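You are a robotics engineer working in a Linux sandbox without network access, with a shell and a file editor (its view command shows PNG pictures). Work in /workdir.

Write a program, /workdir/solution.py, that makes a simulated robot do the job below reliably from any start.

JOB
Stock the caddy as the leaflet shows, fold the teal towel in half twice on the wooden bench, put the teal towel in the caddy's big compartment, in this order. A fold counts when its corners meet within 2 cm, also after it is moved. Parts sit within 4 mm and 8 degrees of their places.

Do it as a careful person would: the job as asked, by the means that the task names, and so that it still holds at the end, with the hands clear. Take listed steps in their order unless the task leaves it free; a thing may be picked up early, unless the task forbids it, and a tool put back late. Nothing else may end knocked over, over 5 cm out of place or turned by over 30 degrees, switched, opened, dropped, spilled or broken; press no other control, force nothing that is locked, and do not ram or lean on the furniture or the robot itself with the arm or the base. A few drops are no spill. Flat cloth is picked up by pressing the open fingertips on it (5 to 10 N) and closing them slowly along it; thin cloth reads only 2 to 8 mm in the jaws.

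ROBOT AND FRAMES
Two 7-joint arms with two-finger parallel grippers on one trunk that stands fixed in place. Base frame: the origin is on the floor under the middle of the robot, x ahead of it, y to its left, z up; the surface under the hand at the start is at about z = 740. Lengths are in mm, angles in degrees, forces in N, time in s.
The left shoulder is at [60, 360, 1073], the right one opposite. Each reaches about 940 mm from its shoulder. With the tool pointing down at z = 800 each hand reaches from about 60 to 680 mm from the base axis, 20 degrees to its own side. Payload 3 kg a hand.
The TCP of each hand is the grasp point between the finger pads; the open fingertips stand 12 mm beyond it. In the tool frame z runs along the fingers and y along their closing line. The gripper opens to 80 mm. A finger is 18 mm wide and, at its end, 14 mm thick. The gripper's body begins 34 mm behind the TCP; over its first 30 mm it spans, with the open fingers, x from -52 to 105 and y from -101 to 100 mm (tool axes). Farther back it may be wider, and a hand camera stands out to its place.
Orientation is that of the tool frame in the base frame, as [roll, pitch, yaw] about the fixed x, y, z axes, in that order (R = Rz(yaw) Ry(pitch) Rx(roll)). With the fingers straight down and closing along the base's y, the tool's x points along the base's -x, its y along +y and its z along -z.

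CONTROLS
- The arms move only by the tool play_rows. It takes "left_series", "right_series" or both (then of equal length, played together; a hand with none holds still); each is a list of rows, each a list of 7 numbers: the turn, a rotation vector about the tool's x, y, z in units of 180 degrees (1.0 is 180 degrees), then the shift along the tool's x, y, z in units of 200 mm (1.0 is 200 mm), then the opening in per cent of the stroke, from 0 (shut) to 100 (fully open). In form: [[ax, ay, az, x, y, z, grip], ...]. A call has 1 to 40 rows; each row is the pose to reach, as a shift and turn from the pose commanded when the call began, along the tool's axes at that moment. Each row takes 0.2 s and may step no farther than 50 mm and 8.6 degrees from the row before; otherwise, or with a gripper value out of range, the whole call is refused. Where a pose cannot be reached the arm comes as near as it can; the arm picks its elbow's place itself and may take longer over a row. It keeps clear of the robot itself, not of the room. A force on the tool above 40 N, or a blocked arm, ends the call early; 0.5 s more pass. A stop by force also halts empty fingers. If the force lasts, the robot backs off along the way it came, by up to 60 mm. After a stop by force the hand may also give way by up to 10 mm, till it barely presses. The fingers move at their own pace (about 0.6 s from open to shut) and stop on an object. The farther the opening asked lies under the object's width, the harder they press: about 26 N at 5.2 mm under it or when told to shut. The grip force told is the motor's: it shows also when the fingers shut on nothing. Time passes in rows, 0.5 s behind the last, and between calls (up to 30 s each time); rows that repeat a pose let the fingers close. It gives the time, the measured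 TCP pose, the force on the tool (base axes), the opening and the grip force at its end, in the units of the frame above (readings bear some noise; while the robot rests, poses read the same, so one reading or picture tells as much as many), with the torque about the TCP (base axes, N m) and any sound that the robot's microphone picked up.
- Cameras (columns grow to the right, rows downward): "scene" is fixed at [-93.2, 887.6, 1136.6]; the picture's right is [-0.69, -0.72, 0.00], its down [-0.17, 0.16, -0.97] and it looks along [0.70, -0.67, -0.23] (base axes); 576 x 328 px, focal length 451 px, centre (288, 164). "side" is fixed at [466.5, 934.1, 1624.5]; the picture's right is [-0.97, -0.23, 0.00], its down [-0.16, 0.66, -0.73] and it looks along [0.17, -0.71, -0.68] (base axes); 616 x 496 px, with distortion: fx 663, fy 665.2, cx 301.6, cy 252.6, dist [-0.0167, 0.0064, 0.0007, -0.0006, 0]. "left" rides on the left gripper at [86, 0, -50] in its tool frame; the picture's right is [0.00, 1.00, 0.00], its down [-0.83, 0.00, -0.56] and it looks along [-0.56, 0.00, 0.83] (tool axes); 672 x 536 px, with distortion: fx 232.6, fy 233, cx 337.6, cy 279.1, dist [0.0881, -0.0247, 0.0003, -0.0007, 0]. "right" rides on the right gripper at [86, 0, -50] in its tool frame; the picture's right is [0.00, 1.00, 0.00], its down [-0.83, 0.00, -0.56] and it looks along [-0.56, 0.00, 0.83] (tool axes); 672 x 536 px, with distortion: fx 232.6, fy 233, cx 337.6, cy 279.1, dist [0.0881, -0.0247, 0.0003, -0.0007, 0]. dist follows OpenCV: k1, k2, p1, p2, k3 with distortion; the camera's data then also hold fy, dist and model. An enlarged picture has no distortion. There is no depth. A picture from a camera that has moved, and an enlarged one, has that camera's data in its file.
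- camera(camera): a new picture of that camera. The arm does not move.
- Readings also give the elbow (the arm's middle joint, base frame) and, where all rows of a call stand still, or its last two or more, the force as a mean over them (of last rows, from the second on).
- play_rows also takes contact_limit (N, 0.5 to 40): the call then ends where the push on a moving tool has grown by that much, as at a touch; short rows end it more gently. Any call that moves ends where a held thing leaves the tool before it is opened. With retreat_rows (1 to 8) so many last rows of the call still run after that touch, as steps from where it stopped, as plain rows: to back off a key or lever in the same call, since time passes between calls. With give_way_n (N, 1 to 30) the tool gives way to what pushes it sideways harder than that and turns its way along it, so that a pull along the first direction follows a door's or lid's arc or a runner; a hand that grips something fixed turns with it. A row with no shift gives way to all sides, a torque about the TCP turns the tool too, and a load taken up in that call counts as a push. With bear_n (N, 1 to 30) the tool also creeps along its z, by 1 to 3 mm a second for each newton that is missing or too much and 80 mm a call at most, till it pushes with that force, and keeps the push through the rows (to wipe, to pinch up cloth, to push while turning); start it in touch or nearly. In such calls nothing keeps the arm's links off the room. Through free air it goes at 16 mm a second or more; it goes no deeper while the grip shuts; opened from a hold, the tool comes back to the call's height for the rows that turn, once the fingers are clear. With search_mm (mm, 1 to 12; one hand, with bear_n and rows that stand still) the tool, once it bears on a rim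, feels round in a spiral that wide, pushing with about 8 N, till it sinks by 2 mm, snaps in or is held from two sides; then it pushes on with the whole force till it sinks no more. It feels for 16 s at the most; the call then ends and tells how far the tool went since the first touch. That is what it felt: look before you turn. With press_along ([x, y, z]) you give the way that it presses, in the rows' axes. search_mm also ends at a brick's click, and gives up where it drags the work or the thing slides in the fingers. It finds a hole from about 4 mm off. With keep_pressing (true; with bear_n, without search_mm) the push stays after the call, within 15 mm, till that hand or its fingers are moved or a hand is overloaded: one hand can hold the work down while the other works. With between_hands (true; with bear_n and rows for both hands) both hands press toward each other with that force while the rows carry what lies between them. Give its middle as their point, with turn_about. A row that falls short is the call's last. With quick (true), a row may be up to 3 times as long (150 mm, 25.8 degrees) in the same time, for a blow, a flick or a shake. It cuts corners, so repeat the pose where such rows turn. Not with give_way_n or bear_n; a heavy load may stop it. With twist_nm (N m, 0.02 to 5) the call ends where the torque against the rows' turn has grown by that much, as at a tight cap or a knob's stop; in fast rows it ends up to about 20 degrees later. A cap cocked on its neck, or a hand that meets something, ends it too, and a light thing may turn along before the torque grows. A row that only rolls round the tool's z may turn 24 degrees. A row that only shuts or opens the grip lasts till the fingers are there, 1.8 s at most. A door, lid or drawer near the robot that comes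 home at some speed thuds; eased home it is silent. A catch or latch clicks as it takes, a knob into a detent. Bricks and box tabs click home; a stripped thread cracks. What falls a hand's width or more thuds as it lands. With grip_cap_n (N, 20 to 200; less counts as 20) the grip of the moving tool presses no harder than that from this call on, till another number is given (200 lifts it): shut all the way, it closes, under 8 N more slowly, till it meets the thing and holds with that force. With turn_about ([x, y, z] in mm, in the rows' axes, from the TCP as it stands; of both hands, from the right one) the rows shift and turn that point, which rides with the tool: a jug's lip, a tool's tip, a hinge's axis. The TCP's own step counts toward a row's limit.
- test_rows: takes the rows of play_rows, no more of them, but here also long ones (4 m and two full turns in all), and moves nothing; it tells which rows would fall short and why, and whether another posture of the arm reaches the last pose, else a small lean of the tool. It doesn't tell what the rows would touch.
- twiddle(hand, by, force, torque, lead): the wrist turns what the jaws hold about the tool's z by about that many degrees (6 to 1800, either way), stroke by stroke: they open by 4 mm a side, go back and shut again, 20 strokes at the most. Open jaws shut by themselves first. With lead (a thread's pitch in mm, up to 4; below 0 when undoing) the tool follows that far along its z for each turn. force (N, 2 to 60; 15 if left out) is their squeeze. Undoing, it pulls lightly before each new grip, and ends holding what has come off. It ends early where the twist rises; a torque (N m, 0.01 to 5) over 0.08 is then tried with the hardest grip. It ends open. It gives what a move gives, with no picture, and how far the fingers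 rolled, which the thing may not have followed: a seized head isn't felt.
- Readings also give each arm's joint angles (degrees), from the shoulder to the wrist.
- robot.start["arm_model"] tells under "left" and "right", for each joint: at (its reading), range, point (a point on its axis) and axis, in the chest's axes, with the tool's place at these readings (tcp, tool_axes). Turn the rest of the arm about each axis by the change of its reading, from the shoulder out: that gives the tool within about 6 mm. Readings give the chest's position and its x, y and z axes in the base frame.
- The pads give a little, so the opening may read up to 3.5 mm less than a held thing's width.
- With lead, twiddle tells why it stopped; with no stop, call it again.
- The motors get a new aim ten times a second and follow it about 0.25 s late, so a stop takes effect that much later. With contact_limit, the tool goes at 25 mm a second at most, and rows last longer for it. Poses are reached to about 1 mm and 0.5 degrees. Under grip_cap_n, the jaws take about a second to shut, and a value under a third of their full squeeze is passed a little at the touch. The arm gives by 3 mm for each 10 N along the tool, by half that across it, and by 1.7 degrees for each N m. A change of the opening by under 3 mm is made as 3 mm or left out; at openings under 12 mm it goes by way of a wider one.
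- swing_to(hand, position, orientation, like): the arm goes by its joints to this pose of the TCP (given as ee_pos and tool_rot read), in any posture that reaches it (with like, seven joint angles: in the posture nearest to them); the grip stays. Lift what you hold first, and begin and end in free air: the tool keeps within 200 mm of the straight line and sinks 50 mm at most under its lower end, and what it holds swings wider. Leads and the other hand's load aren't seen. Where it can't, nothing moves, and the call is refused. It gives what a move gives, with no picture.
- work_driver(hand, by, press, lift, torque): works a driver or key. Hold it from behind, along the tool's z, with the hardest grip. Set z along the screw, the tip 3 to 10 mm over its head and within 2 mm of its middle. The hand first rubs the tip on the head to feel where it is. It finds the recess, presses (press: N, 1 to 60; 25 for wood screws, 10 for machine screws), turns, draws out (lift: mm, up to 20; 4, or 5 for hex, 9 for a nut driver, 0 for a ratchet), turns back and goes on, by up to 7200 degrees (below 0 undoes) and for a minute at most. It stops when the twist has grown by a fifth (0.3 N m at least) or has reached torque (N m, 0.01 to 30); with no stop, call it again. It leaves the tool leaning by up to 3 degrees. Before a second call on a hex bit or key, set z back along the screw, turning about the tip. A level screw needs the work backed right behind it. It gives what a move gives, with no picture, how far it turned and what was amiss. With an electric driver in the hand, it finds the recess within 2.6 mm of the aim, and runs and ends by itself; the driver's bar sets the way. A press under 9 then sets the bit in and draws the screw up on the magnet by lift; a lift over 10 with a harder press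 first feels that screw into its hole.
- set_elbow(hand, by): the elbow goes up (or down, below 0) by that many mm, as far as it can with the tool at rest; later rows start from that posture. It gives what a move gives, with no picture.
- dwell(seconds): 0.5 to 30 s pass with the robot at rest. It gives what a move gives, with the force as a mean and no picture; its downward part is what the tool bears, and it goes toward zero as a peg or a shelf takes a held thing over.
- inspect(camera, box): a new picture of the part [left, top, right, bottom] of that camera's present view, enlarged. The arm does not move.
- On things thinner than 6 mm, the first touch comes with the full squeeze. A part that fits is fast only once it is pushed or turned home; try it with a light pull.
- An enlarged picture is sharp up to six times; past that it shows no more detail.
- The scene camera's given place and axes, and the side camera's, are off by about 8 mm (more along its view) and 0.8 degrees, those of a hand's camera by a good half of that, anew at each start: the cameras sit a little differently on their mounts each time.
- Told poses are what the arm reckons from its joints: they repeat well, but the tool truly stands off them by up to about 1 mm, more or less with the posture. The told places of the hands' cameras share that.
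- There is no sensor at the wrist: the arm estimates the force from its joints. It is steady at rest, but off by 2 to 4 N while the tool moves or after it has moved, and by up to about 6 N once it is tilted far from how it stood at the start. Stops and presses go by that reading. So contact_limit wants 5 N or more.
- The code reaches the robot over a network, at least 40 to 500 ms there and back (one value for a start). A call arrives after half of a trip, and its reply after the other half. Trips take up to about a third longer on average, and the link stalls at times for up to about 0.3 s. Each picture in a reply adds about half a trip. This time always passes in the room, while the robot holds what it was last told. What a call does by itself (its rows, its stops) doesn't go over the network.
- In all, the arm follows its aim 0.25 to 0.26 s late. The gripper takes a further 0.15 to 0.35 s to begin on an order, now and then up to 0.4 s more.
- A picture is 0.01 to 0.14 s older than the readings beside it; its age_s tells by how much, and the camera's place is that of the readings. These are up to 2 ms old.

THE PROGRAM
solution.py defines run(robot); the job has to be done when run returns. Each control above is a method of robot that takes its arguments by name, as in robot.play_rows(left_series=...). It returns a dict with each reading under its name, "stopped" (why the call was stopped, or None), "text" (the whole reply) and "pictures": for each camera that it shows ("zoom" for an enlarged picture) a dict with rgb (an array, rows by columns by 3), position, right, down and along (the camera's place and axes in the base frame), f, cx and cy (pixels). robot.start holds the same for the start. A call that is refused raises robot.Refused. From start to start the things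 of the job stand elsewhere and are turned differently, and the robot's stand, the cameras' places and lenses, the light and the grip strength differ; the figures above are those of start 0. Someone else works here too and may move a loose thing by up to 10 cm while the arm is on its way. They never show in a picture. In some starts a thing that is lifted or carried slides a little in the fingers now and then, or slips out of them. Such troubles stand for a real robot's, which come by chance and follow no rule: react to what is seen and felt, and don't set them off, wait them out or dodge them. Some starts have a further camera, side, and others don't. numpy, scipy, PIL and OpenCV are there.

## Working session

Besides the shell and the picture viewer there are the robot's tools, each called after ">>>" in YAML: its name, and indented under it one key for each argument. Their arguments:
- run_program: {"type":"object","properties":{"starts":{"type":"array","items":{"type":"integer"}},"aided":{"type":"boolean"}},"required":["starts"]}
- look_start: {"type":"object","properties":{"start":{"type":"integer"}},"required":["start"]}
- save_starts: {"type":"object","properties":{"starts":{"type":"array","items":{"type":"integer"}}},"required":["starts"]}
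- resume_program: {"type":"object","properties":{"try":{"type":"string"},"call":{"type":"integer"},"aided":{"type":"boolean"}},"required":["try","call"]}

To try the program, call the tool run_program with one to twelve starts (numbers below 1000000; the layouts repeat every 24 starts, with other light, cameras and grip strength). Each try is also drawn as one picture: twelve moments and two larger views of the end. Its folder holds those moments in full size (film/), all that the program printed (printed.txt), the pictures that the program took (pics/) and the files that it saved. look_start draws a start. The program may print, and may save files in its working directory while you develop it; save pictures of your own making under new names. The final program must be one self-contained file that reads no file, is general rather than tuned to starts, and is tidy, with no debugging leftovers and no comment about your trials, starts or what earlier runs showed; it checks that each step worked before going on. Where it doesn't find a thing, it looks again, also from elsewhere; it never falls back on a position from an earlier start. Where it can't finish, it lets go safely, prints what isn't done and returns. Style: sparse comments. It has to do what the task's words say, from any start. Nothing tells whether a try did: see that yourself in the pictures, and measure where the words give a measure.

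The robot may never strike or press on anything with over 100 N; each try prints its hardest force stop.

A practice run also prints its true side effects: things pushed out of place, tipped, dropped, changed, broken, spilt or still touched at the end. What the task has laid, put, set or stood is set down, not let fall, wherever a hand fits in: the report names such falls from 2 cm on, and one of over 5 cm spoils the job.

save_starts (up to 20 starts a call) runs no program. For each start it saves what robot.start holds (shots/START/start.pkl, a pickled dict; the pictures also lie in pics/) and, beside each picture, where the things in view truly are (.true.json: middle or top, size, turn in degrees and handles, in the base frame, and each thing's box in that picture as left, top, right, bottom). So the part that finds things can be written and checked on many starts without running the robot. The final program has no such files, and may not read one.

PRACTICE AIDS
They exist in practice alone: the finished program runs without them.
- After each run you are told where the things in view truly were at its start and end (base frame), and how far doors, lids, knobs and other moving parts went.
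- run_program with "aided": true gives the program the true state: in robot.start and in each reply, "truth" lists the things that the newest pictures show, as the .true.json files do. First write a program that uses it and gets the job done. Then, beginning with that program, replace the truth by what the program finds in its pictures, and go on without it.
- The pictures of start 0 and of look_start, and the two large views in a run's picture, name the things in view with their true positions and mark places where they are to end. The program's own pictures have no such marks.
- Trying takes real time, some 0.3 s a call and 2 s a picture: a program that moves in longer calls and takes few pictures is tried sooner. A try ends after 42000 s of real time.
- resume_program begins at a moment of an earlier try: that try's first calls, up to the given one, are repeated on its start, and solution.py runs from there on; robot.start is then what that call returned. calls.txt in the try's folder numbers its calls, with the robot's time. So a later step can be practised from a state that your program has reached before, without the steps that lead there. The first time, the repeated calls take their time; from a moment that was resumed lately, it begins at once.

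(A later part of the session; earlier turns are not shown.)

```bash
cd /workdir && cat src/f_stock.py src/e_room.py
```

```text
# ---------------------------------------------------------------- stocking

LEAFLET_STEPS = (("red", "yellow", "green"), ("blue", "orange"), ("purple", "pink"))
OVER_ALL_Z = 912.0
OTHER = {LEFT: RIGHT, RIGHT: LEFT}


def tilts_for(part, goal):
    if not goal.upright:
        return 62, 90, -90, 110, -110
    if part.kind is BRUSH:
        return (62,)
    return (0, 15, -15, 30, -30, 42, -42, 52, -52) + (62, -62) * (not part.upright)


def in_tool(colour, tilt):
    """A part as it lies in the jaws, where this tilt of the hand stands it upright."""
    axis = tool(0, tilt)[2]
    return Part(colour, -KINDS[colour].held_at * axis, axis)


def placings(hand, room, grip, goal):
    """Poses from which to let go of a part (`grip`, in the tool's axes) at its goal, the best first."""
    cloud, tilt, found = room.cloud(goal.colour), np.degrees(np.arctan2(-grip.axis[0], -grip.axis[2])), []
    for early in (0, 5, 10):
        poses = poses_at(hand, goal, tilt, cloud, grip, early, -2)
        found += [(score - early / 4 - abs(tilt) / 40, pose) for score, pose in poses]
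        if poses and poses[0][0] > AMPLE - 4:
            break
    return sorted(found, key=lambda f: -f[0])


def graspings(hand, room, part, tilt):
    return poses_at(hand, part, tilt, room.cloud(part.colour), in_tool(part.colour, tilt), 3.5 * (part.kind is BRUSH), -5)


def stocking_order(caddy):
    """The leaflet's steps; within a step, the farthest socket first."""
    return [c for step in LEAFLET_STEPS for c in sorted(step, key=lambda c: -dist(caddy.socket(c), SHOULDER[LEFT]))]


def outlook(room, caddy):
    """The merit of the hardest placing if the caddy stood there."""
    trial, worst = Room(room.corner, room.caddy), AMPLE
    trial.caddy, trial.parts, trial.stocked = caddy, room.parts, list(room.stocked)
    for colour in (c for c in stocking_order(caddy) if c not in room.stocked):
        best, goal = -9.0, trial.seated(colour)
        hands = (LEFT,) if KINDS[colour] is BRUSH else (LEFT, RIGHT)
        for hand, tilt in [(h, t) for h in hands for t in tilts_for(room.parts[colour], goal)]:
            if best < min(worst, 6):
                best = max([best] + [score for score, _ in placings(hand, trial, in_tool(colour, tilt), goal)[:1]])
        worst = min(worst, best)
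        trial.stocked.append(colour)
    return worst


def leeway(pose):
    return [To(pose.p - 8 * UP), To(pose.p + backing(pose.R)), To(pose.p + 60 * UP)]


def transfer(hands, room, hand, part, goal, failed=(), to_beat=-99):
    """The merit and the grasp of the best way to a goal that the arm can go, or None."""
    options = []
    for tilt in tilts_for(part, goal):
        grasps = [(g, 6 * sum(h == hand and turn_between(R, grasp.R) < 28 for h, R in failed), grasp)
                  for g, grasp in graspings(hand, room, part, tilt)]
        grasps.sort(key=lambda g: g[1] - g[0])
        places = placings(hand, room, in_tool(part.colour, tilt), goal) if grasps else []
        options += [(min(g + 2, p, 10) + (g + p) / 20 - abs(tilt) / 15 - doubt, min(g + 2, p) - doubt, grasp, place)
                    for g, doubt, grasp in grasps[:6:2] for p, place in places[:14] if min(g + 2, p) - doubt > to_beat]
    if options:
        make_way(hands, hand)
    height, refused = OVER_ALL_Z + part.kind.held_at, []
    for _, score, grasp, place in sorted(options, key=lambda o: -o[0]):
        if len(refused) > 25:
            break
        if grasp in refused or place in refused:
            continue
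        there = route(hand, hands.now(hand), grasp, height)
        if not hands.can(hand, there):
            refused.append(grasp)
        elif not hands.can(hand, there + route(hand, grasp, place, height) + leeway(place)):
            refused.append(place)
        else:
            note("transfer", hand, part.colour, score, "refused", len(refused), "grasp", grasp.p, yaw_and_tilt(hand, grasp.p, grasp.R), grasp.R[2, 1] * 57, "place", place.p, yaw_and_tilt(hand, place.p, place.R))
            return score, grasp
    return None


def make_way(hands, hand):
    other = OTHER[hand]
    if dist(hands.p(other), PARKED[other].p) > 30:
        hands.travel(other, PARKED[other], 1020)


def find_caddy(hands, hand, near):
    for far, turn, tilt in ((330, 0, -15), (400, 30, 0), (400, -30, 0)):
        hands.travel(hand, viewpoint(hand, at(near, WALL_Z), far, turn, tilt, 1020), 1020)
        view = hands.look(hand)
        caddy = spot_caddy(view)
        if caddy is not None:
            caddy, clarity = caddy.fitted(view)
            if clarity > 1.5:
                return caddy
    raise Failed("the caddy is not to be seen")


def find_parts(hands, room, wanted):
    """Looks over the bench for these parts, and notes all loose ones on the way; returns those not found."""
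    make_way(hands, LEFT)
    missing = set(wanted)
    for offset, turn in (((70, 310), 0), ((90, 420), -30), ((40, 250), 40), ((0, 20), 0), ((-90, 170), -40), ((0, -230), 0)):
        hands.travel(LEFT, viewpoint(LEFT, at(room.caddy.xy + offset, 760), 350, turn, -15, 1000), 1000)
        hands.set_grip(LEFT, OPEN)
        view = hands.look(LEFT)
        for colour in set(KINDS) - set(room.stocked):
            score, part = spot_part(view, colour, room.caddy, room.plan)
            if score > (3.1 if KINDS[colour] is BRUSH else 2.5):
                room.parts[colour] = part
                missing.discard(colour)
        if not missing:
            break
    return missing


def look_round(hands, place):
    """Views of a place from four sides."""
    hand = min(SHOULDER, key=lambda h: dist(SHOULDER[h][:2], place) - 60 * (h == LEFT))
    make_way(hands, hand)
    views = []
    for turn, tilt in ((60, -10), (0, -15), (-60, -10), (-180, -25)):
        pose = viewpoint(hand, at(place, 760), 300, turn * (1 if hand == LEFT else -1), tilt, 975)
        if posture(hand, pose.p, pose.R)[0] > 0:
            hands.travel(hand, To(pose.p, pose.R, OPEN), 975)
            views.append(hands.look(hand))
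    return views


def search(hands, room, colour, near):
    """Finds a part however it lies: near a place, else in its socket or elsewhere on the bench."""
    areas = ((0, 0), (60, 300), (-130, 150), (-60, -250), (40, 540))
    for place in [near[:2]] + [room.caddy.xy + offset for offset in areas]:
        for _ in range(2):
            place = np.minimum(place, (900, 700))
            score, part = locate(look_round(hands, place), colour, room.caddy, place)
            note("located", colour, "from", place, "at", part.foot, part.axis * 10, score * 10)
            if score > 2.25 and dist(part.point(50)[:2], place) < 110:
                return part
            if score < 2.05:
                break
            place = part.point(50)[:2]
    raise Failed(f"the {colour} {KINDS[colour].name} is not to be found")


def pick(hands, hand, part, grasp):
    """Closes the fingers on a part; returns it as held, or None."""
    kind = part.kind
    hands.travel(hand, To(grasp.p + 80 * UP, grasp.R, kind.opening), OVER_ALL_Z + kind.held_at)
    view = hands.look(hand)
    seen, clarity = part.settled(view, 2.0)
    note("before grasp", seen.foot, seen.foot - part.foot, "clarity", clarity * 10, "like", seen.likeness(view) * 10)
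    if clarity < 1.35 or seen.likeness(view) < (0.25 if clarity > 1.7 else 0.4):
        return None
    p = grasp.p + seen.point(kind.held_at) - part.point(kind.held_at)
    R = grasp.R if part.upright else about("z", heading(seen.axis) - heading(part.axis)) @ grasp.R
    up = unit(UP - R[:, 1] * R[2, 1])
    hands.go(hand, To(p + 32 * up, R), step=25)
    centring = [To(p + 6 * up), *[To(grip=kind.width + 1)] * 3] * (kind is BRUSH)
    hands.go(hand, *centring, To(p), step=10, contact_limit=8)
    if hands.p(hand)[2] < p[2] + 9 and -3 < hands.set_grip(hand, 0) - kind.width < 1.4:
        note("holds", hands.width(hand), hands.p(hand) - p)
        return Held(seen, hands.look(hand), hands.now(hand), hands.width(hand))
    note("MISSED", hands.width(hand), hands.p(hand) - p)
    let_go(hands, hand, kind)
    return None


def let_go(hands, hand, kind):
    hands.set_grip(hand, kind.opening)
    now = hands.now(hand)
    hands.go(hand, To(now.p + backing(now.R) * (now.R[2, 0] < 0)), step=12)
    hands.go(hand, To(hands.p(hand) + 70 * UP), step=20)


def holding(hands, hand, kind):
    return hands.width(hand) > min(kind.width, 16) - 5


def hover(hands, room, hand, part, goal, height, shunned=()):
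    """Brings the held part to a height over its goal; returns how early it is to be let go, or None."""
    now = hands.now(hand)
    near = dist(part.foot[:2], goal.foot[:2]) < 45 and part.axis @ goal.axis > 0.85 and part.foot[2] > goal.foot[2] + height - 12
    options = [(score - near * turn_between(now.R, pose.R) / 9, pose)
               for score, pose in placings(hand, room, part.carried(now, TOOL), goal)
               if all(turn_between(pose.R, R) > 12 for R in shunned)]
    for _, place in sorted(options, key=lambda o: -o[0])[:12]:
        lowered = part.carried(now, place).foot[2] - goal.foot[2]
        end = To(place.p + (height - lowered) * UP, place.R)
        short = near and turn_between(now.R, place.R) < 25
        path = [end] if short else route(hand, now, end, OVER_ALL_Z + part.kind.held_at)
        if hands.can(hand, path + leeway(place)):
            note("hover", yaw_and_tilt(hand, place.p, place.R), "early", lowered, "merit", _)
            return None if hands.go(hand, *path, step=15 if short else 36) else lowered
    return None


def lower(hands, hand, part, mouth, depth):
    """Lowers the held part's foot through a mouth; returns how deep it got and whether it met anything."""
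    p = hands.p(hand) + mouth - part.foot
    hands.go(hand, To(p + 10 * UP), step=10)
    met = hands.go(hand, To(p - depth * UP), step=5, contact_limit=7)
    note("sunk", p[2] - hands.p(hand)[2], "of", depth, hands.read[hand + "_ft_force"], hands.read[hand + "_joint angles"])
    return p[2] - hands.p(hand)[2], met


def put_in(hands, room, hand, held):
    """Lowers the held part into its socket; tells whether it is in."""
    colour, kind = held.part.colour, held.part.kind
    depth = SOCKETS[colour][2] - FLOOR_Z
    part, early, shunned, nudges = held.part.carried(TOOL, hands.now(hand)), None, [], [0, 0, 3, -3]
    for _ in range(8):
        if early is None:
            early = hover(hands, room, hand, part, room.seated(colour), depth + 28, shunned)
        if early is None or not nudges or not holding(hands, hand, kind):
            return False
        view, now = hands.look(hand), hands.now(hand)
        part = held.follow(view)
        caddy = room.caddy.fitted(view)[0]
        mouth, sure = caddy.aim(view, colour, room.stocked)
        note("caddy", caddy.xy - room.caddy.xy, caddy.yaw - room.caddy.yaw, "aim", mouth - caddy.socket(colour), sure * 10, "miss", mouth - part.foot)
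        if sure < 1.6:
            room.caddy, early = find_caddy(hands, hand, room.caddy.xy), None
            part = part.carried(now, hands.now(hand))
            continue
        room.caddy = caddy
        if part.axis[2] < np.cos(np.radians(3)):
            early = hover(hands, room, hand, part, room.seated(colour), depth + 28, shunned)
            part = part.carried(now, hands.now(hand))
            if early is None:
                return False
        mouth = at(mouth + nudges.pop(0) * np.cross(hands.R(hand)[:, 1], UP), FLOOR_Z + depth)
        sunk, met = lower(hands, hand, part, mouth, depth - early - 1)
        if sunk > max(depth - 19, 5.5) and holding(hands, hand, kind):
            part = held.follow(hands.look(hand), sunk)
            note("verify", part.point(sunk) - mouth)
            if dist(part.point(sunk)[:2], mouth[:2]) < 9:
                return True
        now = hands.now(hand)
        part = held.part.carried(TOOL, now)
        hands.go(hand, To(now.p + (sunk + 28) * UP), step=10)
        if not met and sunk < depth - early - 4:
            shunned.append(now.R)
            part, early = part.carried(now, hands.now(hand)), None
    return False


def put_down(hands, room, hand, held, goal):
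    """Stands or lays the held part on a level place; tells whether it got there."""
    part = held.part.carried(TOOL, hands.now(hand))
    for height in (45, 35):
        if hover(hands, room, hand, part, goal, height) is None or not holding(hands, hand, part.kind):
            return False
        now = hands.now(hand)
        part = held.follow(hands.look(hand))
        if part.axis @ goal.axis > np.cos(np.radians(4)):
            break
    lower(hands, hand, part.carried(now, hands.now(hand)), goal.foot, 4)
    return True


def in_place(hands, hand, room, colour):
    """Whether a part is seen to stand in its socket, from one of several sides."""
    for turn, tilt in ((0, -15), (60, -10), (-60, -10)):
        hands.travel(hand, viewpoint(hand, room.caddy.socket(colour), 270, turn, tilt), OVER_ALL_Z + 60)
        view = hands.look(hand)
        room.caddy = room.caddy.fitted(view)[0]
        seated = room.seated(colour)
        seen, clarity = seated.settled(view, 1.0)
        note("in place?", colour, seen.foot - seated.foot, clarity * 10, seen.likeness(view) * 10)
        if seen.likeness(view) > 0.25 and dist(seen.foot, seated.foot) < (9 if seen.kind is BRUSH else 4):
            return True
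    return False


def stops_for(room, part):
    """Ways for a part to wait in the big compartment till it is taken anew: standing, or else lying."""
    spots = [room.caddy.point(u, v, FLOOR_Z) for u in (-80, -35, 10) for v in (-75, -28, 15)]
    if part.kind is not BRUSH:
        yield Part(part.colour, min(spots, key=lambda p: max(dist(p, shoulder) for shoulder in SHOULDER.values())))
    if not part.upright:
        middle = at(room.caddy.compartment(), FLOOR_Z + max(radius for _, radius in part.kind.profile))
        for angle in (0, 45, -45, 90, -90, 180, 135, -135):
            axis = at(toward(angle), 0)
            yield Part(part.colour, middle - part.kind.sides[-1][2] / 2 * axis, axis)


def choose_move(hands, room, part, failed):
    """Which hand takes the part where: (hand, grasp, a stop on the way or None for the socket), or None."""
    goal, best, to_beat = room.seated(part.colour), None, -9
    for hand in SHOULDER:
        direct = transfer(hands, room, hand, part, goal, failed, to_beat)
        if direct is not None:
            best, to_beat = (hand, direct[1], None), direct[0] + 2
        if to_beat >= (4 if part.upright else 0):
            return best
    for stop, hand in product(stops_for(room, part), SHOULDER):
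        relay = transfer(hands, room, hand, part, stop, failed, to_beat)
        if relay is not None and any(transfer(hands, room, h, stop, goal, (), max(to_beat, 0)) for h in (OTHER[hand], hand)):
            return hand, relay[1], stop
    return best


def put_back(hands, hand, kind, grasp):
    if not hands.go(hand, *route(hand, hands.now(hand), To(grasp.p + 25 * UP, grasp.R), OVER_ALL_Z + kind.held_at), step=30):
        hands.go(hand, To(grasp.p + 4 * UP * (kind is BRUSH)), step=5, contact_limit=6)
        let_go(hands, hand, kind)
    elif holding(hands, hand, kind):
        raise Failed(f"the {kind.name} can't be put back")


def carry(hands, room, part, hand, grasp, stop):
    """Takes a part to a stop or to its socket; tells whether it got there."""
    make_way(hands, hand)
    held = pick(hands, hand, part, grasp)
    if held is None:
        return False
    grasp = hands.now(hand)
    if put_in(hands, room, hand, held) if stop is None else put_down(hands, room, hand, held, stop):
        let_go(hands, hand, part.kind)
        return stop is not None or in_place(hands, hand, room, part.colour)
    if holding(hands, hand, part.kind):
        put_back(hands, hand, part.kind, grasp)
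    return False


def seat(hands, room, colour):
    """Moves a part till it stands in its socket; after a mishap it is sought afresh."""
    failed, blocked = [], 0
    for _ in range(8):
        part, planned = room.parts[colour], room.caddy
        hand, grasp, stop = choose_move(hands, room, part, failed) or (None, None, None)
        blocked += hand is None
        if blocked > 2:
            break
        if hand is not None and carry(hands, room, part, hand, grasp, stop):
            if stop is None or stop.upright:
                room.parts[colour] = stop or room.seated(colour)
            else:
                room.parts[colour] = search(hands, room, colour, stop.point(50))
        else:
            near = part.foot if hand is None else hands.p(hand)
            for arm in SHOULDER if hand is None else ():
                hands.park(arm)
            make_way(hands, LEFT)
            room.caddy = find_caddy(hands, LEFT, room.caddy.xy)
            find_parts(hands, room, [])
            room.parts[colour] = search(hands, room, colour, near)
            if dist(planned.xy, room.caddy.xy) > 25:
                draw_caddy_near(hands, room)
            if hand is not None and dist(room.parts[colour].foot, part.foot) < 15:
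                failed.append((hand, grasp.R))
        if room.is_seated(room.parts[colour]):
            room.stocked.append(colour)
            return note("STOCKED", colour)
    raise Failed(f"the {colour} {KINDS[colour].name} is not in its socket")


def draw_caddy_near(hands, room):
    """Pulls the caddy a little toward the robot by its wall, where its far sockets are out of reach."""
    caddy = room.caddy
    outlooks = {pull: outlook(room, Caddy(caddy.xy - (pull, 0), caddy.yaw)) for pull in (0, 20, 36)}
    pull = min(p for p, score in outlooks.items() if score > min(max(outlooks.values()) - 1, 3))
    note("outlooks", list(outlooks.values()), "pull", pull)
    if not pull:
        return
    holds = [(caddy.point(-143.7, v, 766), 90) for v in (-80, -28, 25)] + [(caddy.point(u, -133.6, 766), 0) for u in (-90, -35, 20)]
    holds += [(caddy.point(73.6, -28, 766), 90)]
    poses = [To(p, tool(caddy.yaw + way + flip, tilt), 18) for p, way in holds for flip in (0, 180) for tilt in (0, 15, -15, -30, -42)]
    cloud = room.cloud()
    for pose in sorted(poses, key=lambda w: -merit(LEFT, w.p, w.R, 18, cloud) - 2 * -w.R[2, 2])[:8]:
        end = To(pose.p - (pull, 0, 0))
        if merit(LEFT, pose.p, pose.R, 18, cloud) > 0 and hands.can(LEFT, route(LEFT, hands.now(LEFT), pose, CLEAR_Z) + [end]):
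            hands.travel(LEFT, To(pose.p + 60 * UP, pose.R, 18))
            seen, clarity = caddy.fitted(hands.look(LEFT))
            if clarity > 1.5 and dist(seen.xy, caddy.xy) < 4 and not hands.go(LEFT, pose, step=10, contact_limit=8):
                hands.set_grip(LEFT, 0)
                hands.go(LEFT, end, To(), step=6)
                hands.set_grip(LEFT, 18)
            hands.go(LEFT, To(hands.p(LEFT) + 60 * UP), step=15)
            break
    room.caddy = find_caddy(hands, LEFT, caddy.xy)


def stock_caddy(hands, room):
    for colour in find_parts(hands, room, KINDS):
        room.parts[colour] = search(hands, room, colour, room.caddy.xy + (60, 300))
    draw_caddy_near(hands, room)
    for colour in stocking_order(room.caddy):
        seat(hands, room, colour)


def find_bench(hands):
    for p, tilt in (((560, -380, 1080), -10), ((600, -460, 1060), -20), ((500, -430, 1100), 0)):
        hands.travel(RIGHT, To(p, tool(0, tilt)), 1020)
        view = hands.look(RIGHT)
        for warmth in (0.08, 0.14, 0.04):
            corner = bench_corner(view, warmth)
            if corner is not None:
                return corner
    raise Failed("the bench's corner is not to be seen")


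def get_bearings(hands):
    """Finds the bench and the caddy, and trues both hand cameras on the caddy's sockets."""
    hands.move({RIGHT: [To((560, -380, 1080), tool(0, -10), OPEN)], LEFT: [To((600, 170, 1090), tool(0), OPEN)]})
    caddy = spot_caddy(hands.look(LEFT)) or find_caddy(hands, LEFT, (740, 50))
    for hand in (RIGHT, LEFT):
        make_way(hands, hand)
        for _ in range(3):
            views = []
            for turn, tilt, far in ((-55, -10, 280), (0, -15, 260), (55, -10, 280), (0, 15, 400)):
                hands.travel(hand, viewpoint(hand, caddy.point(15, 25, WALL_Z), far, turn, tilt))
                views.append(hands.look(hand))
            hands.mount[hand], seen, miss = find_mount(views, caddy)
            note("mount", hands.mount[hand], miss * 100)
            if miss < 0.6:
                caddy = seen
                break
            hands.mount[hand] = np.zeros(6)
            caddy = find_caddy(hands, hand, caddy.xy)
        else:
            raise Failed("the caddy's sockets are not clearly seen")
    make_way(hands, RIGHT)
    return Room(find_bench(hands), caddy)


# ---------------------------------------------------------------- room for the hand

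# middle and half size of the boxes that make up the hand, in the tool's axes
HAND_BOXES = np.array([(0, 0, -73, 25, 101, 37), (-40, 0, -66, 12, 18, 19), (91, 0, -66, 18, 18, 18),
                       (50, 0, -85, 30, 8, 16), (0, 0, -200, 44, 44, 90), (0, 65, -130, 35, 30, 20)], float)
FINGER_BOXES = np.array([(0, 7, 3, 9, 7, 9), (0, 10, -12, 10, 8, 6), (0, 14, -27, 12, 9, 9)], float)
CUBE = np.array([(x, y, z) for x in (-1, 1) for y in (-1, 1) for z in (-1, 1)])
FINGERTIP, AMPLE = 12.0, 14.0


def finger_boxes(opening):
    finger = FINGER_BOXES + (0, opening / 2, 0, 0, 0, 0)
    return np.vstack([finger, finger * (1, -1, 1, 1, 1, 1)])


def clearance(hand, p, R, joint, opening, cloud):
    """How near the hand, and the forearm that ends at `joint`, come to these points or to the bench."""
    boxes = np.vstack([HAND_BOXES, finger_boxes(opening)])
    beyond = np.abs(((cloud - p) @ R)[:, None] - boxes[:, :3]) - boxes[:, 3:]
    hand_gap = (np.linalg.norm(np.maximum(beyond, 0), axis=2) + np.minimum(beyond.max(2), 0)).min()
    bench_gap = (p[2] + HAND_BOXES[:, :3] @ R[2] - HAND_BOXES[:, 3:] @ np.abs(R[2])).min() - FLOOR_Z - 3
    arm = unit(SHOULDER[hand] - joint)
    nearest = joint + np.outer(np.clip((cloud - joint) @ arm, 0, 400), arm)
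    return min(hand_gap, bench_gap, np.linalg.norm(cloud - nearest, axis=1).min() - 65, joint[2] - 65 - FLOOR_Z)


def backing(R):
    """A hand that comes from the side backs off before it rises."""
    return -32 * R[:, 2] * (R[2, 2] > -0.55)


def merit(hand, p, R, opening, cloud):
    """The lesser of room and ease, up to what is ample; below 0 where the pose won't do."""
    ease, joint = posture(hand, p, R)
    if ease < -3:
        return -99.0
    shifts = [share * backing(R) for share in (0, 0.5, 1)] if backing(R).any() else [0]
    return min(ease, AMPLE - 2, *[clearance(hand, p + s, R, joint + s, opening, cloud) for s in shifts]) + ease / 7


def poses_at(hand, part, tilt, cloud, grip, raised, least):
    """The hand's poses, tilted so much from a part's axis, that hold it as `grip` tells (in the tool's axes).

    They come with their merits, the best first, and are raised where the fingertips need the room."""
    point, opening = part.point(part.kind.held_at), part.kind.opening
    near = cloud[np.linalg.norm(cloud - point, axis=1) < np.where(cloud[:, 2] > 800, 450, 240)]
    near = near if len(near) else cloud
    if part.upright:
        frame = about("z", bearing(hand, point))
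    else:
        frame = about("z", heading(part.axis)) @ about("y", np.degrees(np.arccos(part.axis[2])))
    floor, rated = np.clip(part.lowest(), BENCH_Z, FLOOR_Z) + 1, []
    for spin in range(0, 360, 9):
        R = frame @ tool(spin, tilt)
        p = point - R @ grip.point(part.kind.held_at)
        lift = max(raised, floor - p[2] + np.abs(R[2]) @ (9, opening / 2 + 12, FINGERTIP))
        p = p + lift * UP
        if R[2, 2] < -0.35 and abs(R[2, 1]) < 0.4 and lift < 10.5 and slack(hand, p, R) > -15:
            score = merit(hand, p, R, opening, near)
            twist = (yaw_and_tilt(hand, p, R)[0] - bearing(hand, p) + (45 if hand == LEFT else -45)) / 100
            if score > least:
                rated.append((score - twist ** 4 * (1 if R[2, 2] < -0.9 else 0.3) - 25 * abs(R[2, 1]) * (not part.upright), To(p, R)))
    return sorted(rated, key=lambda r: -r[0])


class Room:
    """What is known to stand on the bench."""

    def __init__(self, corner, caddy):
        self.corner, self.caddy, self.parts = corner, caddy, {}
        self.leaflet = np.array([at(caddy.xy + (205 + 0.58 * z, y), BENCH_Z + z)
                                 for z in range(0, 270, 24) for y in range(-216, 217, 24)])
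        self.plan = Plan(corner + 5, (caddy.xy[0] + 260, corner[1] + 1235), 3.0)
        self.stocked = []

    def seated(self, colour):
        return Part(colour, at(self.caddy.socket(colour), FLOOR_Z))

    def is_seated(self, part):
        return part.upright and dist(part.foot, self.seated(part.colour).foot) < 6

    def cloud(self, without=None):
        sockets = [arc(self.caddy.socket(c), SOCKETS[c][4])[::3] for c in SOCKETS]
        parts = [self.seated(c) if c in self.stocked else self.parts[c] for c in {*self.parts, *self.stocked} - {without}]
        return np.vstack([self.leaflet, *self.caddy.walls(), *sockets, *[part.cloud() for part in parts]])
```

```bash
cd /workdir && cat src/g_towel.py src/h_run.py
```

```text
# ---------------------------------------------------------------- spreading the towel

OVERHANG = 20.0
FRONT, SIDEWAYS = 180.0, -90.0


def survey(hands, room):
    """The towel's outline, from above."""
    plan = Plan(room.corner - 80, room.corner + (560, 600))
    for offset, tilt in (((180, 180), -10), ((150, 330), 0), ((230, 100), 10)):
        hands.travel(RIGHT, To(at(room.corner + offset, 1026), tool(0, tilt), OPEN), 860)
        towel = towel_outline(hands.look(RIGHT), plan)
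        if towel is not None:
            return towel
    raise Failed("the towel is not to be seen")


def lane(room):
    """The y of the spread towel's middle: clear of the bench's right edge and, as far as may be, of the caddy."""
    walls = np.vstack(room.caddy.walls())
    limit = walls[walls[:, 0] < room.corner[0] + 200, 1].min(initial=np.inf)
    return float(np.clip(limit - SIDE / 2 - 38, room.corner[1] + 150, max(room.corner[1] + 180, -410)))


def on_cloth(view, pose, opening, towel):
    """Whether the towel still lies round both fingertips."""
    teal = tealness(view.rgb)
    tip, ahead, aside = pose.p + FINGERTIP * pose.R[:, 2], unit(pose.R[:, 0] * (1, 1, 0)), pose.R[:, 1]
    offsets = [(-12, -12), (-12, 0), (-12, 12), (-12, 24), (0, 18), (0, 28), (12, 18), (12, 28), (24, 18)]
    for side in (1, -1):
        spots = [at(tip + side * max(opening / 2 + across, 0) * aside + along * ahead, BENCH_Z + 3) for across, along in offsets]
        spots = [spot for spot in spots if towel.depth(spot) > 4]
        if len(spots) < 3 or (view.sample(teal, np.array([spots])) > 0.3).mean() < 0.7:
            return False
    return True


def drag(hands, room, towel, track, opening=76.0):
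    """Presses both fingertips on the towel and slides them along a track of (xy, heading across the tips).

    Returns where the spot that was pressed lies now."""
    def poses(flip, tilt):
        turns = [tool(angle + flip, tilt) for _, angle in track]
        return [To(at(xy, BENCH_Z + 2 + abs(tilt) / 7) - FINGERTIP * R[:, 2], R) for (xy, _), R in zip(track, turns)]

    def worth(flip, tilt):
        yaws = [yaw_and_tilt(RIGHT, w.p, w.R)[0] for w in poses(flip, tilt)]
        if np.abs(np.diff(yaws) - np.diff([angle for _, angle in track])).max() > 90:
            return -99
        return min(10, *[merit(RIGHT, w.p, w.R, opening, cloud) for w in poses(flip, tilt)]) - abs(tilt) / 8 - abs(yaws[0]) / 90

    cloud = room.cloud()
    ways = sorted([(worth(flip, tilt), flip, tilt) for flip in (0, 180) for tilt in (0, 12, -12, 24, -24)], reverse=True)
    for score, flip, tilt in ways[:4]:
        first, *rest = poses(flip, tilt)
        above = To(first.p + 90 * UP, first.R, opening)
        if score > -4 and hands.can(RIGHT, route(RIGHT, hands.now(RIGHT), above, CLEAR_Z) + [first] + rest):
            break
    else:
        note("NO DRAG", ways[:3])
        return track[0][0]
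    hands.travel(RIGHT, above)
    hands.go(RIGHT, To(first.p + 6 * UP), step=22)
    press = dict(bear_n=7, press_along=[float(v) for v in -first.R[2]])
    hands.go(RIGHT, To(), To(), To(), **press)
    now = hands.now(RIGHT)
    pressed = on_cloth(hands.look(RIGHT), now, opening, towel)
    note("drag", score, yaw_and_tilt(RIGHT, first.p, first.R), [np.r_[xy - room.corner, a] for xy, a in (track[0], track[-1])], "z", now.p[2], pressed)
    if pressed:
        hands.go(RIGHT, *[To(at(w.p, now.p[2]), w.R) for w in rest], step=18, turn=6, **press)
    hands.rise(RIGHT, 830)
    return track[-1 if pressed else 0][0]


@dataclass
class Hold:
    """Where to press the towel; the rest of it lies toward `trail` and reaches so far."""
    spot: np.ndarray
    trail: float
    reach: float
    opening: float = 76.0

    def firm(self, towel, room):
        tips = [self.spot + side * (self.opening / 2 + 5) * toward(self.trail + 90) for side in (1, -1)]
        return all(towel.depth(tip) > 9 and (tip > room.corner + 12).all() for tip in tips)

    def creases(self, towel, within):
        return int((np.linalg.norm(towel.creases - self.spot, axis=1) < within).sum())

    def edge(self):
        return min((SIDEWAYS, FRONT), key=lambda edge: abs(wrap(edge - self.trail)))


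def comb(hands, room, towel, hold, edge):
    """Turns the towel, slides it till all but the pressed spot hangs over an edge of the bench, and draws it back."""
    turn, radius = wrap(edge - hold.trail), np.clip(dist(hold.spot, towel.middle), 50, 105)
    way = int(edge == SIDEWAYS)
    line = np.array([min(room.corner[0] + 205, 750), lane(room)])

    def inside(far):
        return np.where(np.arange(2) == way, room.corner + far, line), hold.trail + turn

    start = hold.spot + radius * toward(hold.trail)
    end = inside(np.clip((start - room.corner)[way] - 60, 30, 105))[0]
    shares = np.linspace(0, 1, 2 + int(abs(turn) / 30))
    track = [(start + (end - start) * k - radius * toward(hold.trail + turn * k), hold.trail + turn * k) for k in shares]
    back = min(hold.reach + 14, 305 if way else 815 - room.corner[0])
    return drag(hands, room, towel, track + [inside(29), inside(29), inside(back)], hold.opening)


def holds_on(towel):
    """Holds at the outline's corners and along it, each with the doubt that it is at the cloth's own hem."""
    for corner in towel.corners():
        for inset, opening in ((58, 66), (56, 50), (52, 34), (46, 20)):
            doubt = max(1.5 - corner["score"], 0) * 8 + (66 - opening) / 3
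            yield doubt, Hold(corner["tip"] + inset * corner["inward"], heading(corner["inward"]), 412 - inset, opening)
    for index in range(0, len(towel.points), 10):
        middle, way, bend = fit_line(towel.run(index, -50, 50))
        yield min(bend * 3, 20) + min(fit_line(towel.run(index, -130, 130))[2], 20), Hold(
            middle + 42 * leftward(way), heading(leftward(way)), SIDE - 20)


def comb_flaws(hands, room, towel, square, last):
    """Combs the towel from its smoothest corner or edge, though not from where it was held last."""
    flaws = np.vstack([square.bare, towel.creases, towel.middle]).mean(0) - towel.middle

    def cost(doubt, hold):
        lee = unit(flaws) @ toward(hold.trail) * (towel.area > 0.45 * SPREAD ** 2)
        again = sum(dist(hold.spot, spot) < 50 for spot in last)
        return doubt + hold.creases(towel, 30 + hold.opening / 2.5) * 0.7 + wrap(hold.edge() - hold.trail) ** 2 / 500 - 12 * lee + 45 * again

    holds = [(cost(doubt, hold), hold) for doubt, hold in holds_on(towel) if hold.firm(towel, room)]
    score, hold = min(holds, key=lambda h: h[0], default=(0, Hold(towel.middle, SIDEWAYS, 200, 40)))
    note("hold", score, hold.reach, hold.opening)
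    return comb(hands, room, towel, hold, hold.edge())


def comb_square(hands, room, towel, square, last):
    """Combs the towel from a far edge over the front of the bench, so that it ends square to it."""
    holds = [Hold(square.toward(side, SIDE / 2 - 45), square.yaw + side + 180, SIDE - 42) for side in (0, 90, -90)]
    holds = [hold for hold in holds if hold.firm(towel, room) and hold.creases(towel, 130) < 25]
    if not holds:
        return comb_flaws(hands, room, towel, square, last)
    hold = min(holds, key=lambda h: abs(wrap(FRONT - h.trail)) + 3 * h.creases(towel, 130) + 60 * sum(dist(h.spot, s) < 50 for s in last))
    return comb(hands, room, towel, hold, FRONT)


class Spreading:
    """Lays the towel flat, step by step, with its near hem a little over the bench's edge."""

    def __init__(self):
        self.last, self.clean = [], False

    def step(self, hands, room, towel):
        """Makes the next move; once none is needed, returns the near hem's corners, by hand."""
        square = Square(towel, room.corner)
        corners = {hand: square.toward(angle, SPREAD / 2 ** 0.5) for hand, angle in ((LEFT, 135), (RIGHT, -135))}
        over = room.corner[0] - np.array([corners[LEFT][0], corners[RIGHT][0]])
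        self.clean |= all(towel.depth(c + 16 * unit(square.middle - c)) > 0 for c in corners.values()) and over.max() < 15
        note("towel", square.middle - room.corner, square.yaw, "area", towel.area / SPREAD ** 2 * 100, "filled", square.filled * 100, "creases", len(towel.creases), over, self.clean)
        if square.filled < 0.86 or towel.area < 0.6 * SPREAD ** 2:
            self.last, self.clean = [comb_flaws(hands, room, towel, square, self.last)], False
        elif (not self.clean or square.filled < 0.95 or len(towel.creases) > 40 or abs(square.yaw) > 6
              or abs(square.middle[1] - lane(room)) > 30 or over.min() < -60):
            self.last, self.clean = [comb_square(hands, room, towel, square, self.last)], False
        elif np.abs(over - OVERHANG).max() > 6:
            spot, way = square.toward(180, 50), over.mean() - OVERHANG
            drag(hands, room, towel, [(spot, 0), (spot + (way + 2 * np.sign(way), 0), -square.yaw)])
        else:
            return corners
        return None


# ---------------------------------------------------------------- folding

HEM_HOLD = {LEFT: tool(90, -30), RIGHT: tool(-90, -20)}
HEM_POSTURE = {LEFT: [110, 57, -58, 105, 100, 20, 70], RIGHT: [-8, -6, -15, 152, 76, 30, -6]}
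SIDES = ((LEFT, 1), (RIGHT, -1))
CORNER_INSET, LEAN, HEM_Z = 22.0, 42.0, 744.0
# how far the lower fingertip stands off the bench's edge, its height, and the opening
SCOOP = ((32, 707, 80), (6, 707, 80), (6, 716, 80), (6, 724, 72), (5, 731, 62), (5, 736, 52), (4, 739, 42),
         (3, 741, 32), (2, 742, 22), (1, 743, 12), *[(0, HEM_Z, 0)] * 4)


def holding_hem(hold, xy, z, lean=LEAN, way=0.0, grip=0.0, back=0.0):
    """The pose with the lower fingertip at a point, closing across a hem and leaning toward the cloth, which lies toward `way`."""
    R = about("z", way) @ about("y", -lean) @ hold
    middle = at(xy, z) + grip / 2 * R[:, 1] * np.sign(R[2, 1])
    return To(middle - (FINGERTIP + 9 * abs(hold[2, 0]) + back) * R[:, 2], R, grip)


def before_hem(hold, spot, way=0.0):
    return holding_hem(hold, spot - 60 * toward(way), 870, 35, way, OPEN, 20)


def lies_as_before(hands, hand, room, towel):
    view, now = hands.look(hand), hands.now(hand)
    for box in finger_boxes(OPEN):
        view.cover(now.p + (box[:3] + CUBE * (box[3:] + 3)) @ now.R.T)
    grid = Plan(towel.points.min(0) - 40, towel.points.max(0) + 40, 8).xy.reshape(-1, 2)
    depth, spots = np.array([towel.depth(p) for p in grid]), np.insert(grid, 2, BENCH_Z + 6, axis=1)
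    telling = (grid > room.corner + 10).all(1) & (abs(abs(depth) - 24) < 12) & view.shows(spots) & (view.sample(view.clear, spots[None])[0] > 0)
    agrees = (view.sample(tealness(view.rgb), spots[None])[0] > 0.3) == (depth > 0)
    note("as before", hand, telling.sum(), agrees[telling].mean() * 100)
    return agrees[telling].sum() >= 0.7 * telling.sum()


def scoop(hands, room, towel, holds, spots, way):
    """Brings a finger up under a hem that stands over the bench's edge and closes on both its faces; tells whether it holds."""
    def poses(*steps):
        return {h: [holding_hem(holds[h], spots[h] - off * toward(way), z, LEAN, way, grip) for off, z, grip in steps] for h in spots}

    if not all(lies_as_before(hands, hand, room, towel) for hand in spots):
        return False
    stop = hands.move(poses((50, 740, OPEN))) or hands.move(poses(*SCOOP), step=14)
    note("held", [hands.width(h) for h in spots], *[hands.read[h + "_ft_force"] for h in spots])
    if stop or not holding_cloth(hands, *spots):
        hands.move(poses((2, 742, 20), (5, 738, 40), (12, 730, 60), (30, 730, 70), (55, 745, OPEN)), step=10)
        hands.move({h: [before_hem(holds[h], spots[h], way)] for h in spots})
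        return False
    return True


def holding_cloth(hands, *which):
    return all(0.8 < hands.width(hand) < 25 for hand in which)


def abreast(spots, z, lean=LEAN, grip=0.0):
    return {h: holding_hem(HEM_HOLD[h], spots[h], z, lean, 0, grip) for h in SHOULDER}


def together(hands, *ways, **options):
    return hands.move({h: [way[h] for way in ways] for h in SHOULDER}, **options)


def lower_hem(hands, room, middle):
    """Where the corners of the trailing hem lie on the bench, by hand; None if they are not seen."""
    plan = Plan((room.corner[0] - 50, middle - 220), (room.corner[0] + 125, middle + 220))
    corners = {}
    for hand, side in SIDES:
        view = hands.look(hand)
        part = towel_outline(view, plan)
        guess = None if part is None else part.points[(part.points @ (-1, side)).argmax()]
        if guess is None or not view.shows(at(guess, BENCH_Z + 2), 12):
            return None
        corner = part.corner_near(guess, 15)
        corners[hand] = guess if corner is None else corner
    note("hem", [c - room.corner for c in corners.values()])
    lies_well = abs(dist(*corners.values()) - SIDE) < 14 and all(c[0] > room.corner[0] - 8 for c in corners.values())
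    return corners if lies_well else None


def fold_once(hands, room, towel, corners):
    """Takes the near hem by both corners, trails the towel onto the bench and lays the hem back on the other."""
    edge = room.corner[0]
    spots = {h: np.array([edge + 1, corners[h][1] - side * (CORNER_INSET + 1.5)]) for h, side in SIDES}
    middle, half = (spots[LEFT][1] + spots[RIGHT][1]) / 2, SIDE / 2 - CORNER_INSET

    def both(x, z, lean, grip=0.0):
        way = abreast({h: (edge + x, middle + side * half) for h, side in SIDES}, z, lean, grip)
        return way if slack(LEFT, way[LEFT].p, way[LEFT].R) > 5 else both(x - 3, z, lean, grip)

    def trail(height):
        stop = together(hands, both(0, 1030, 22), both(-35, 1030, 22), both(-35, height, 22), step=30)
        if stop or together(hands, both(50, height, 28), both(168, 880, 42), both(118, 838, 27), step=20):
            return None
        return lower_hem(hands, room, middle)

    def lay_back(hem):
        along = unit(hem[LEFT] - hem[RIGHT])
        inward = -leftward(along)
        ends = {h: (hem[LEFT] + hem[RIGHT]) / 2 + side * half * along + (spots[h][0] - corners[h][0] + 6) * inward for h, side in SIDES}
        note("ends", *[e - room.corner for e in ends.values()])

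        def short_of(far, z, lean=LEAN, grip=0.0):
            return abreast({h: ends[h] + far * inward for h in ends}, z, lean, grip)

        together(hands, short_of(55, 815, 34), short_of(16, 780, 40), short_of(0, 757), step=15)
        together(hands, *[short_of(0, z, LEAN, grip) for z, grip in ((759, 14), (761, 24), (760, 34), (758, 34))])
        together(hands, short_of(-30, 760, LEAN, 34), short_of(-45, 790, LEAN, 34), short_of(-70, 900, 30, 34), step=14)

    for hand in (RIGHT, LEFT):
        hands.swing(hand, both(-35, ALOFT_Z, 22, OPEN)[hand], HEM_POSTURE[hand])
    ready = not hands.move({h: [before_hem(HEM_HOLD[h], spots[h])] for h in spots})
    if ready and scoop(hands, room, towel, HEM_HOLD, spots, 0):
        together(hands, both(0, 790, 36), both(0, 900, 28), step=30)
        for height in (1006, 1011, 1002):
            hem = trail(height) if holding_cloth(hands, LEFT, RIGHT) else None
            if hem is not None and holding_cloth(hands, LEFT, RIGHT):
                lay_back(hem)
                break
        else:
            together(hands, both(150, 900, 30), both(150, 765, 30), *[both(150, 765, 30, 30)] * 3, both(0, 900, 30, 30), step=20)
    hands.go(LEFT, To(hands.p(LEFT) + (-40, 60, 90)))
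    hands.park(LEFT)


def lined_up(hands, room, towel, box, size, anchor, place, across=0):
    """Whether the folded towel lies square to the bench with the middle of one side at a place; if not, slides it there."""
    way = place - box.point(*anchor)
    note("box", box.middle - room.corner, box.yaw, box.size, box.filled * 100, "way", way)
    if abs(box.yaw) < 2.5 and abs(way @ anchor) < 4 and dist(way, 0) < 15:
        return True
    spot = box.point(*anchor) - about("z", box.yaw)[:2, :2] @ (size * anchor / 2)
    drag(hands, room, towel, [(spot, across + box.yaw), (np.array(place) - size * anchor / 2 + unit(way), across)])
    return False


def fold_again(hands, room, towel, box, size):
    """Takes the strip's right end, which stands over the bench's edge, and carries it over to the left end."""
    hold, left_end = tool(-90), box.point(-0.06, 1)
    start = np.array([box.point(-0.06, -1)[0], room.corner[1] + 1])
    end = left_end - (start[1] - left_end[1] + size[1] + 15) * toward(box.yaw + 90)

    def arc_at(share, z, lean):
        return holding_hem(hold, start + (end - start) * share, z, lean, 90)

    hands.go(RIGHT, before_hem(hold, start, 90))
    if scoop(hands, room, towel, {RIGHT: hold}, {RIGHT: start}, 90):
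        hands.go(RIGHT, arc_at(0.03, 775, 38), arc_at(0.2, 830, 25), arc_at(0.5, 863, 0), arc_at(0.72, 846, -15), step=20)
        hands.go(RIGHT, arc_at(0.92, 797, -18), arc_at(1, 757, -18), step=15)
        hands.set_grip(RIGHT, 56)
        hands.go(RIGHT, To(hands.p(RIGHT) + (0, 10, 50)), step=15)
    hands.rise(RIGHT, 950)


# ---------------------------------------------------------------- putting the towel away

PACKET_TILTS = (0, 15, -18, -35)
PACKET_WAY = {LEFT: 0, RIGHT: 90}
PACKET, PACKET_OPENING = 150.0, 30.0


def layings(hand, tilt, room):
    """Paths that trail the hanging towel over a wall, which sweeps its layers one way, into the big compartment.

    They come with their merits, the best first; the last pose is for the open hand."""
    middle, cloud, found = room.caddy.compartment(), room.cloud(), []
    for (side, outside), askew, flipped in product(((0, 214), (180, 150)), (0, 12, -12), (0, 1)):
        way, hold = room.caddy.yaw + side + askew, tool(180 * flipped - 90, tilt)

        def pose(far, z, lean):
            return holding_hem(hold, middle + far * toward(way), z, lean, way)

        def worth(*poses):
            return min(10, *[merit(hand, w.p, w.R, PACKET_OPENING, cloud) for w in poses])

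        first = max((15, 30, 0, 45), key=lambda lean: worth(pose(outside, 879, lean)) - abs(lean - 20) / 20)
        if worth(pose(outside, 879, first)) < 1:
            continue
        paths = []
        for last, high in product((20, 8, 32), (0, 15, 30, 45)):
            end = -46 + high / 3
            stops = ((outside, 915), (outside, 879), (95, 872), (20, 826 + high / 2), (end, 768 + high), (end - 18, 780 + high))
            path = [pose(far, z, first + (last - first) * share) for (far, z), share in zip(stops, (0, 0, 0.3, 0.7, 1, 1))]
            score = worth(*path[-2:])
            if score > 1:
                paths.append((min(score, worth(*path[:-2])) - high / 8 - abs(last - 22) / 12, path))
        score, path = max(paths, key=lambda p: p[0], default=(-99, None))
        if score > -6:
            found.append((score - abs(askew) / 6 - 20 * flipped - 2 * (path[0].p[0] < room.corner[0] + 20), path))
    return sorted(found, key=lambda f: -f[0])


def carryings(hand, start, end):
    """Routes over the stocked caddy; in some the hand stands upright while it turns."""
    for height in (1085, 1050):
        yield route(hand, start, end, height)
        a, b = (To(at(start.p + (end.p - start.p) * share, height), tool(yaw_and_tilt(hand, w.p, w.R)[0]))
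                for share, w in ((0.3, start), (0.6, end)))
        yield route(hand, start, a, height) + route(hand, a, b, height) + route(hand, b, end, height)


def way_on(hands, hand, before, laying):
    """A route from the end of one path to the start of another, such that the arm can go all three; or None."""
    return next((way for way in carryings(hand, before[-1], laying[0]) if hands.can(hand, before + way + laying)), None)


def spine_spot(hand, room):
    """Where the folded towel's spine is to stand over the bench's edge for this hand."""
    return np.array([room.corner[0] + 1, lane(room) + 70]) if hand == LEFT else room.corner + (115, 1)


def ways_into_caddy(hand, room):
    """A hand's ways to lay the towel into the caddy, as (merit, tilt, path), the best first."""
    found = []
    for tilt in PACKET_TILTS:
        taking = holding_hem(tool(-90, tilt), spine_spot(hand, room), HEM_Z, LEAN, PACKET_WAY[hand])
        ease = posture(hand, taking.p, taking.R)[0]
        if ease > 3:
            found += [(score + min(ease, 8) / 4 - abs(tilt) / 20, tilt, path) for score, path in layings(hand, tilt, room)[:4]]
    note("ways", hand, sorted([f[0] for f in found])[::-1][:5])
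    return sorted(found, key=lambda f: -f[0])


def plan_stowing(hands, hand, room, spot):
    """The hand's tilt and the paths that lift, carry and lay the towel, or None."""
    way = PACKET_WAY[hand]
    for score, tilt, laying in ways_into_caddy(hand, room):
        hold = tool(-90, tilt)
        taking = route(hand, hands.now(hand), before_hem(hold, spot, way), ALOFT_Z)
        taking += [holding_hem(hold, spot - off * toward(way), z, LEAN, way, grip) for off, z, grip in (*SCOOP[:2], SCOOP[-1])]
        lifting = [holding_hem(hold, spot + far * toward(way), z, lean, way) for far, z, lean in ((25, 790, 32), (60, 860, 20), (65, 910, 15))]
        carrying = way_on(hands, hand, taking + lifting, laying)
        if carrying is not None:
            note("stow", hand, tilt, score, laying[-2].p, wrap(heading(laying[0].p - laying[-1].p) - room.caddy.yaw), laying[0].R[2, 1], laying[-1].R[2, 1])
            return tilt, lifting, carrying, laying
    return None


def caddy_in_sight(hands, hand, room):
    view = hands.look(hand)
    caddy, clarity = room.caddy.fitted(view)
    if clarity < 1.5:
        caddy, clarity = (spot_caddy(view) or caddy).fitted(view)
    note("over caddy", caddy.xy - room.caddy.xy, clarity * 10, hands.width(hand))
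    return caddy if clarity > 1.5 else room.caddy


def put_away(hands, hand, room, towel, spot, plan):
    """Takes the folded towel by its spine and lays it into the big compartment; tells whether it got there."""
    tilt, lifting, carrying, laying = plan
    hold, way = tool(-90, tilt), PACKET_WAY[hand]
    hands.travel(hand, before_hem(hold, spot, way), ALOFT_Z)
    if not scoop(hands, room, towel, {hand: hold}, {hand: spot}, way):
        return False
    stop = hands.go(hand, *lifting, step=20) or not holding_cloth(hands, hand) or hands.go(hand, *carrying[:-1], step=25, turn=5)
    if not stop:
        planned, room.caddy = room.caddy, caddy_in_sight(hands, hand, room)
        if dist(planned.xy, room.caddy.xy) > 8 or abs(wrap(planned.yaw - room.caddy.yaw)) > 4:
            ways = ((way_on(hands, hand, [hands.now(hand)], path), path) for _, path in layings(hand, tilt, room))
            laying = next((way + path for way, path in ways if way), None)
            if laying is None:
                raise Failed("the caddy has been moved out of reach")
        stop = hands.go(hand, *laying[:-4], step=20, turn=5) or hands.go(hand, *laying[-4:-1], step=10)
    hands.look(hand)
    laid = not stop and holding_cloth(hands, hand)
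    hands.set_grip(hand, PACKET_OPENING)
    if laid:
        hands.go(hand, To(laying[-1].p), To(laying[-1].p + 40 * UP), step=8)
    hands.rise(hand, ALOFT_Z)
    return laid


class Stowing:
    """Brings the folded towel's spine over the edge from which a hand can take it to the caddy, and has it carried there."""

    def __init__(self, room):
        self.way = PACKET_WAY[RIGHT]
        merits = {hand: max([w[0] for w in ways_into_caddy(hand, room)], default=-99) for hand in SHOULDER}
        self.choice = sorted(merits, key=lambda hand: -merits[hand] - 1.5 * (hand == RIGHT))

    def step(self, hands, room, towel, box):
        """Makes the next move; tells whether the towel is in the caddy."""
        if not self.choice:
            raise Failed("no way to lay the towel into the caddy")
        hand = self.choice[0]
        way, spot = PACKET_WAY[hand], spine_spot(hand, room)
        inward = np.round(toward(way))
        if way != self.way:
            end = spot + 75 * inward
            if drag(hands, room, towel, [(box.middle, self.way + box.yaw), (box.middle, way), (end, way)]) is end:
                self.way = way
        elif lined_up(hands, room, towel, box, box.size, inward, spot + (PACKET - OVERHANG - 3) * inward, way):
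            spot = np.where(inward, spot, box.point(*-inward))
            room.caddy = find_caddy(hands, RIGHT, room.caddy.xy)
            make_way(hands, hand)
            plan = plan_stowing(hands, hand, room, spot)
            if plan is not None:
                return put_away(hands, hand, room, towel, spot, plan)
            self.choice.pop(0)
        return False


def fold_and_stow(hands, room):
    """Looks at the towel and makes the move that its shape calls for, till it is carried to the caddy."""
    spreading, made, sizes, stowing = Spreading(), 0, {}, None
    for _ in range(45):
        make_way(hands, RIGHT)
        towel = survey(hands, room)
        box = Box(towel)
        folds = box.folds() if box.folds() <= made else 0
        size = sizes.setdefault(folds, box.size)
        if folds == 0:
            corners = spreading.step(hands, room, towel)
            if corners is not None:
                note("SPREAD")
                fold_once(hands, room, towel, corners)
                made, sizes = 1, {}
                note("FOLD1")
        elif folds == 1:
            if lined_up(hands, room, towel, box, size, (0, 1), room.corner + (115, size[1] - OVERHANG - 2)):
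                fold_again(hands, room, towel, box, size)
                made, stowing = 2, None
                note("FOLD2")
        else:
            stowing = stowing or Stowing(room)
            if stowing.step(hands, room, towel, box):
                return
    raise Failed("the towel does not fold neatly")


def check_towel(hands, room):
    make_way(hands, LEFT)
    hands.travel(LEFT, viewpoint(LEFT, at(room.caddy.compartment(), FLOOR_Z), 300, 0, -25, 1000), 1000)
    view = hands.look(LEFT)
    room.caddy = room.caddy.fitted(view, 2.5, 6)[0]
    middle = room.caddy.compartment()
    plan = Plan(middle - 260, middle + 260, 2.0)
    line = plan.outline(plan.draw(view, tealness(view.rgb), WALL_Z) > 0.4)
    if line is None:
        raise Failed("it is not to be seen there")
    inside = (line - middle) @ about("z", room.caddy.yaw)[:2, :2]
    note("in compartment", inside.min(0), inside.max(0), Box(Outline(line)).size, Outline(line).area / SPREAD ** 2 * 100)
    if np.abs(inside).max() > 118:
        raise Failed("it reaches over the wall")


# ---------------------------------------------------------------- the job

def stand_down(hands, room):
    """Sets down whatever a hand still holds, and lifts both hands clear."""
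    for hand in SHOULDER:
        if room is not None and hands.grip[hand] == 0 and hands.width(hand) > 0.8:
            over_bench = np.maximum(hands.p(hand)[:2], room.corner + 60)
            hands.go(hand, To(at(over_bench, hands.p(hand)[2])), step=20)
            hands.go(hand, To(at(over_bench, BENCH_Z + 20)), step=5, contact_limit=7)
            hands.set_grip(hand, min(hands.width(hand) + 16, OPEN))
        hands.rise(hand, 1000, step=25)


def run(robot):
    hands, room = Hands(robot), None
    steps = [("the caddy is not stocked", stock_caddy), ("the towel is not folded and put away", fold_and_stow),
             ("the towel does not lie well in the big compartment", check_towel)]
    try:
        room = get_bearings(hands)
        while steps:
            steps[0][1](hands, room)
            steps.pop(0)
        print("Done: the caddy is stocked, and the towel lies folded in its big compartment.")
    except Exception as reason:
        note(__import__("traceback").format_exc())
        print(f"Not done: {'; '.join(text for text, _ in steps[:2])} ({reason}).")
    try:
        stand_down(hands, room)
    except robot.Refused as reason:
        print(f"The hands could not be lifted clear ({reason}).")
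```

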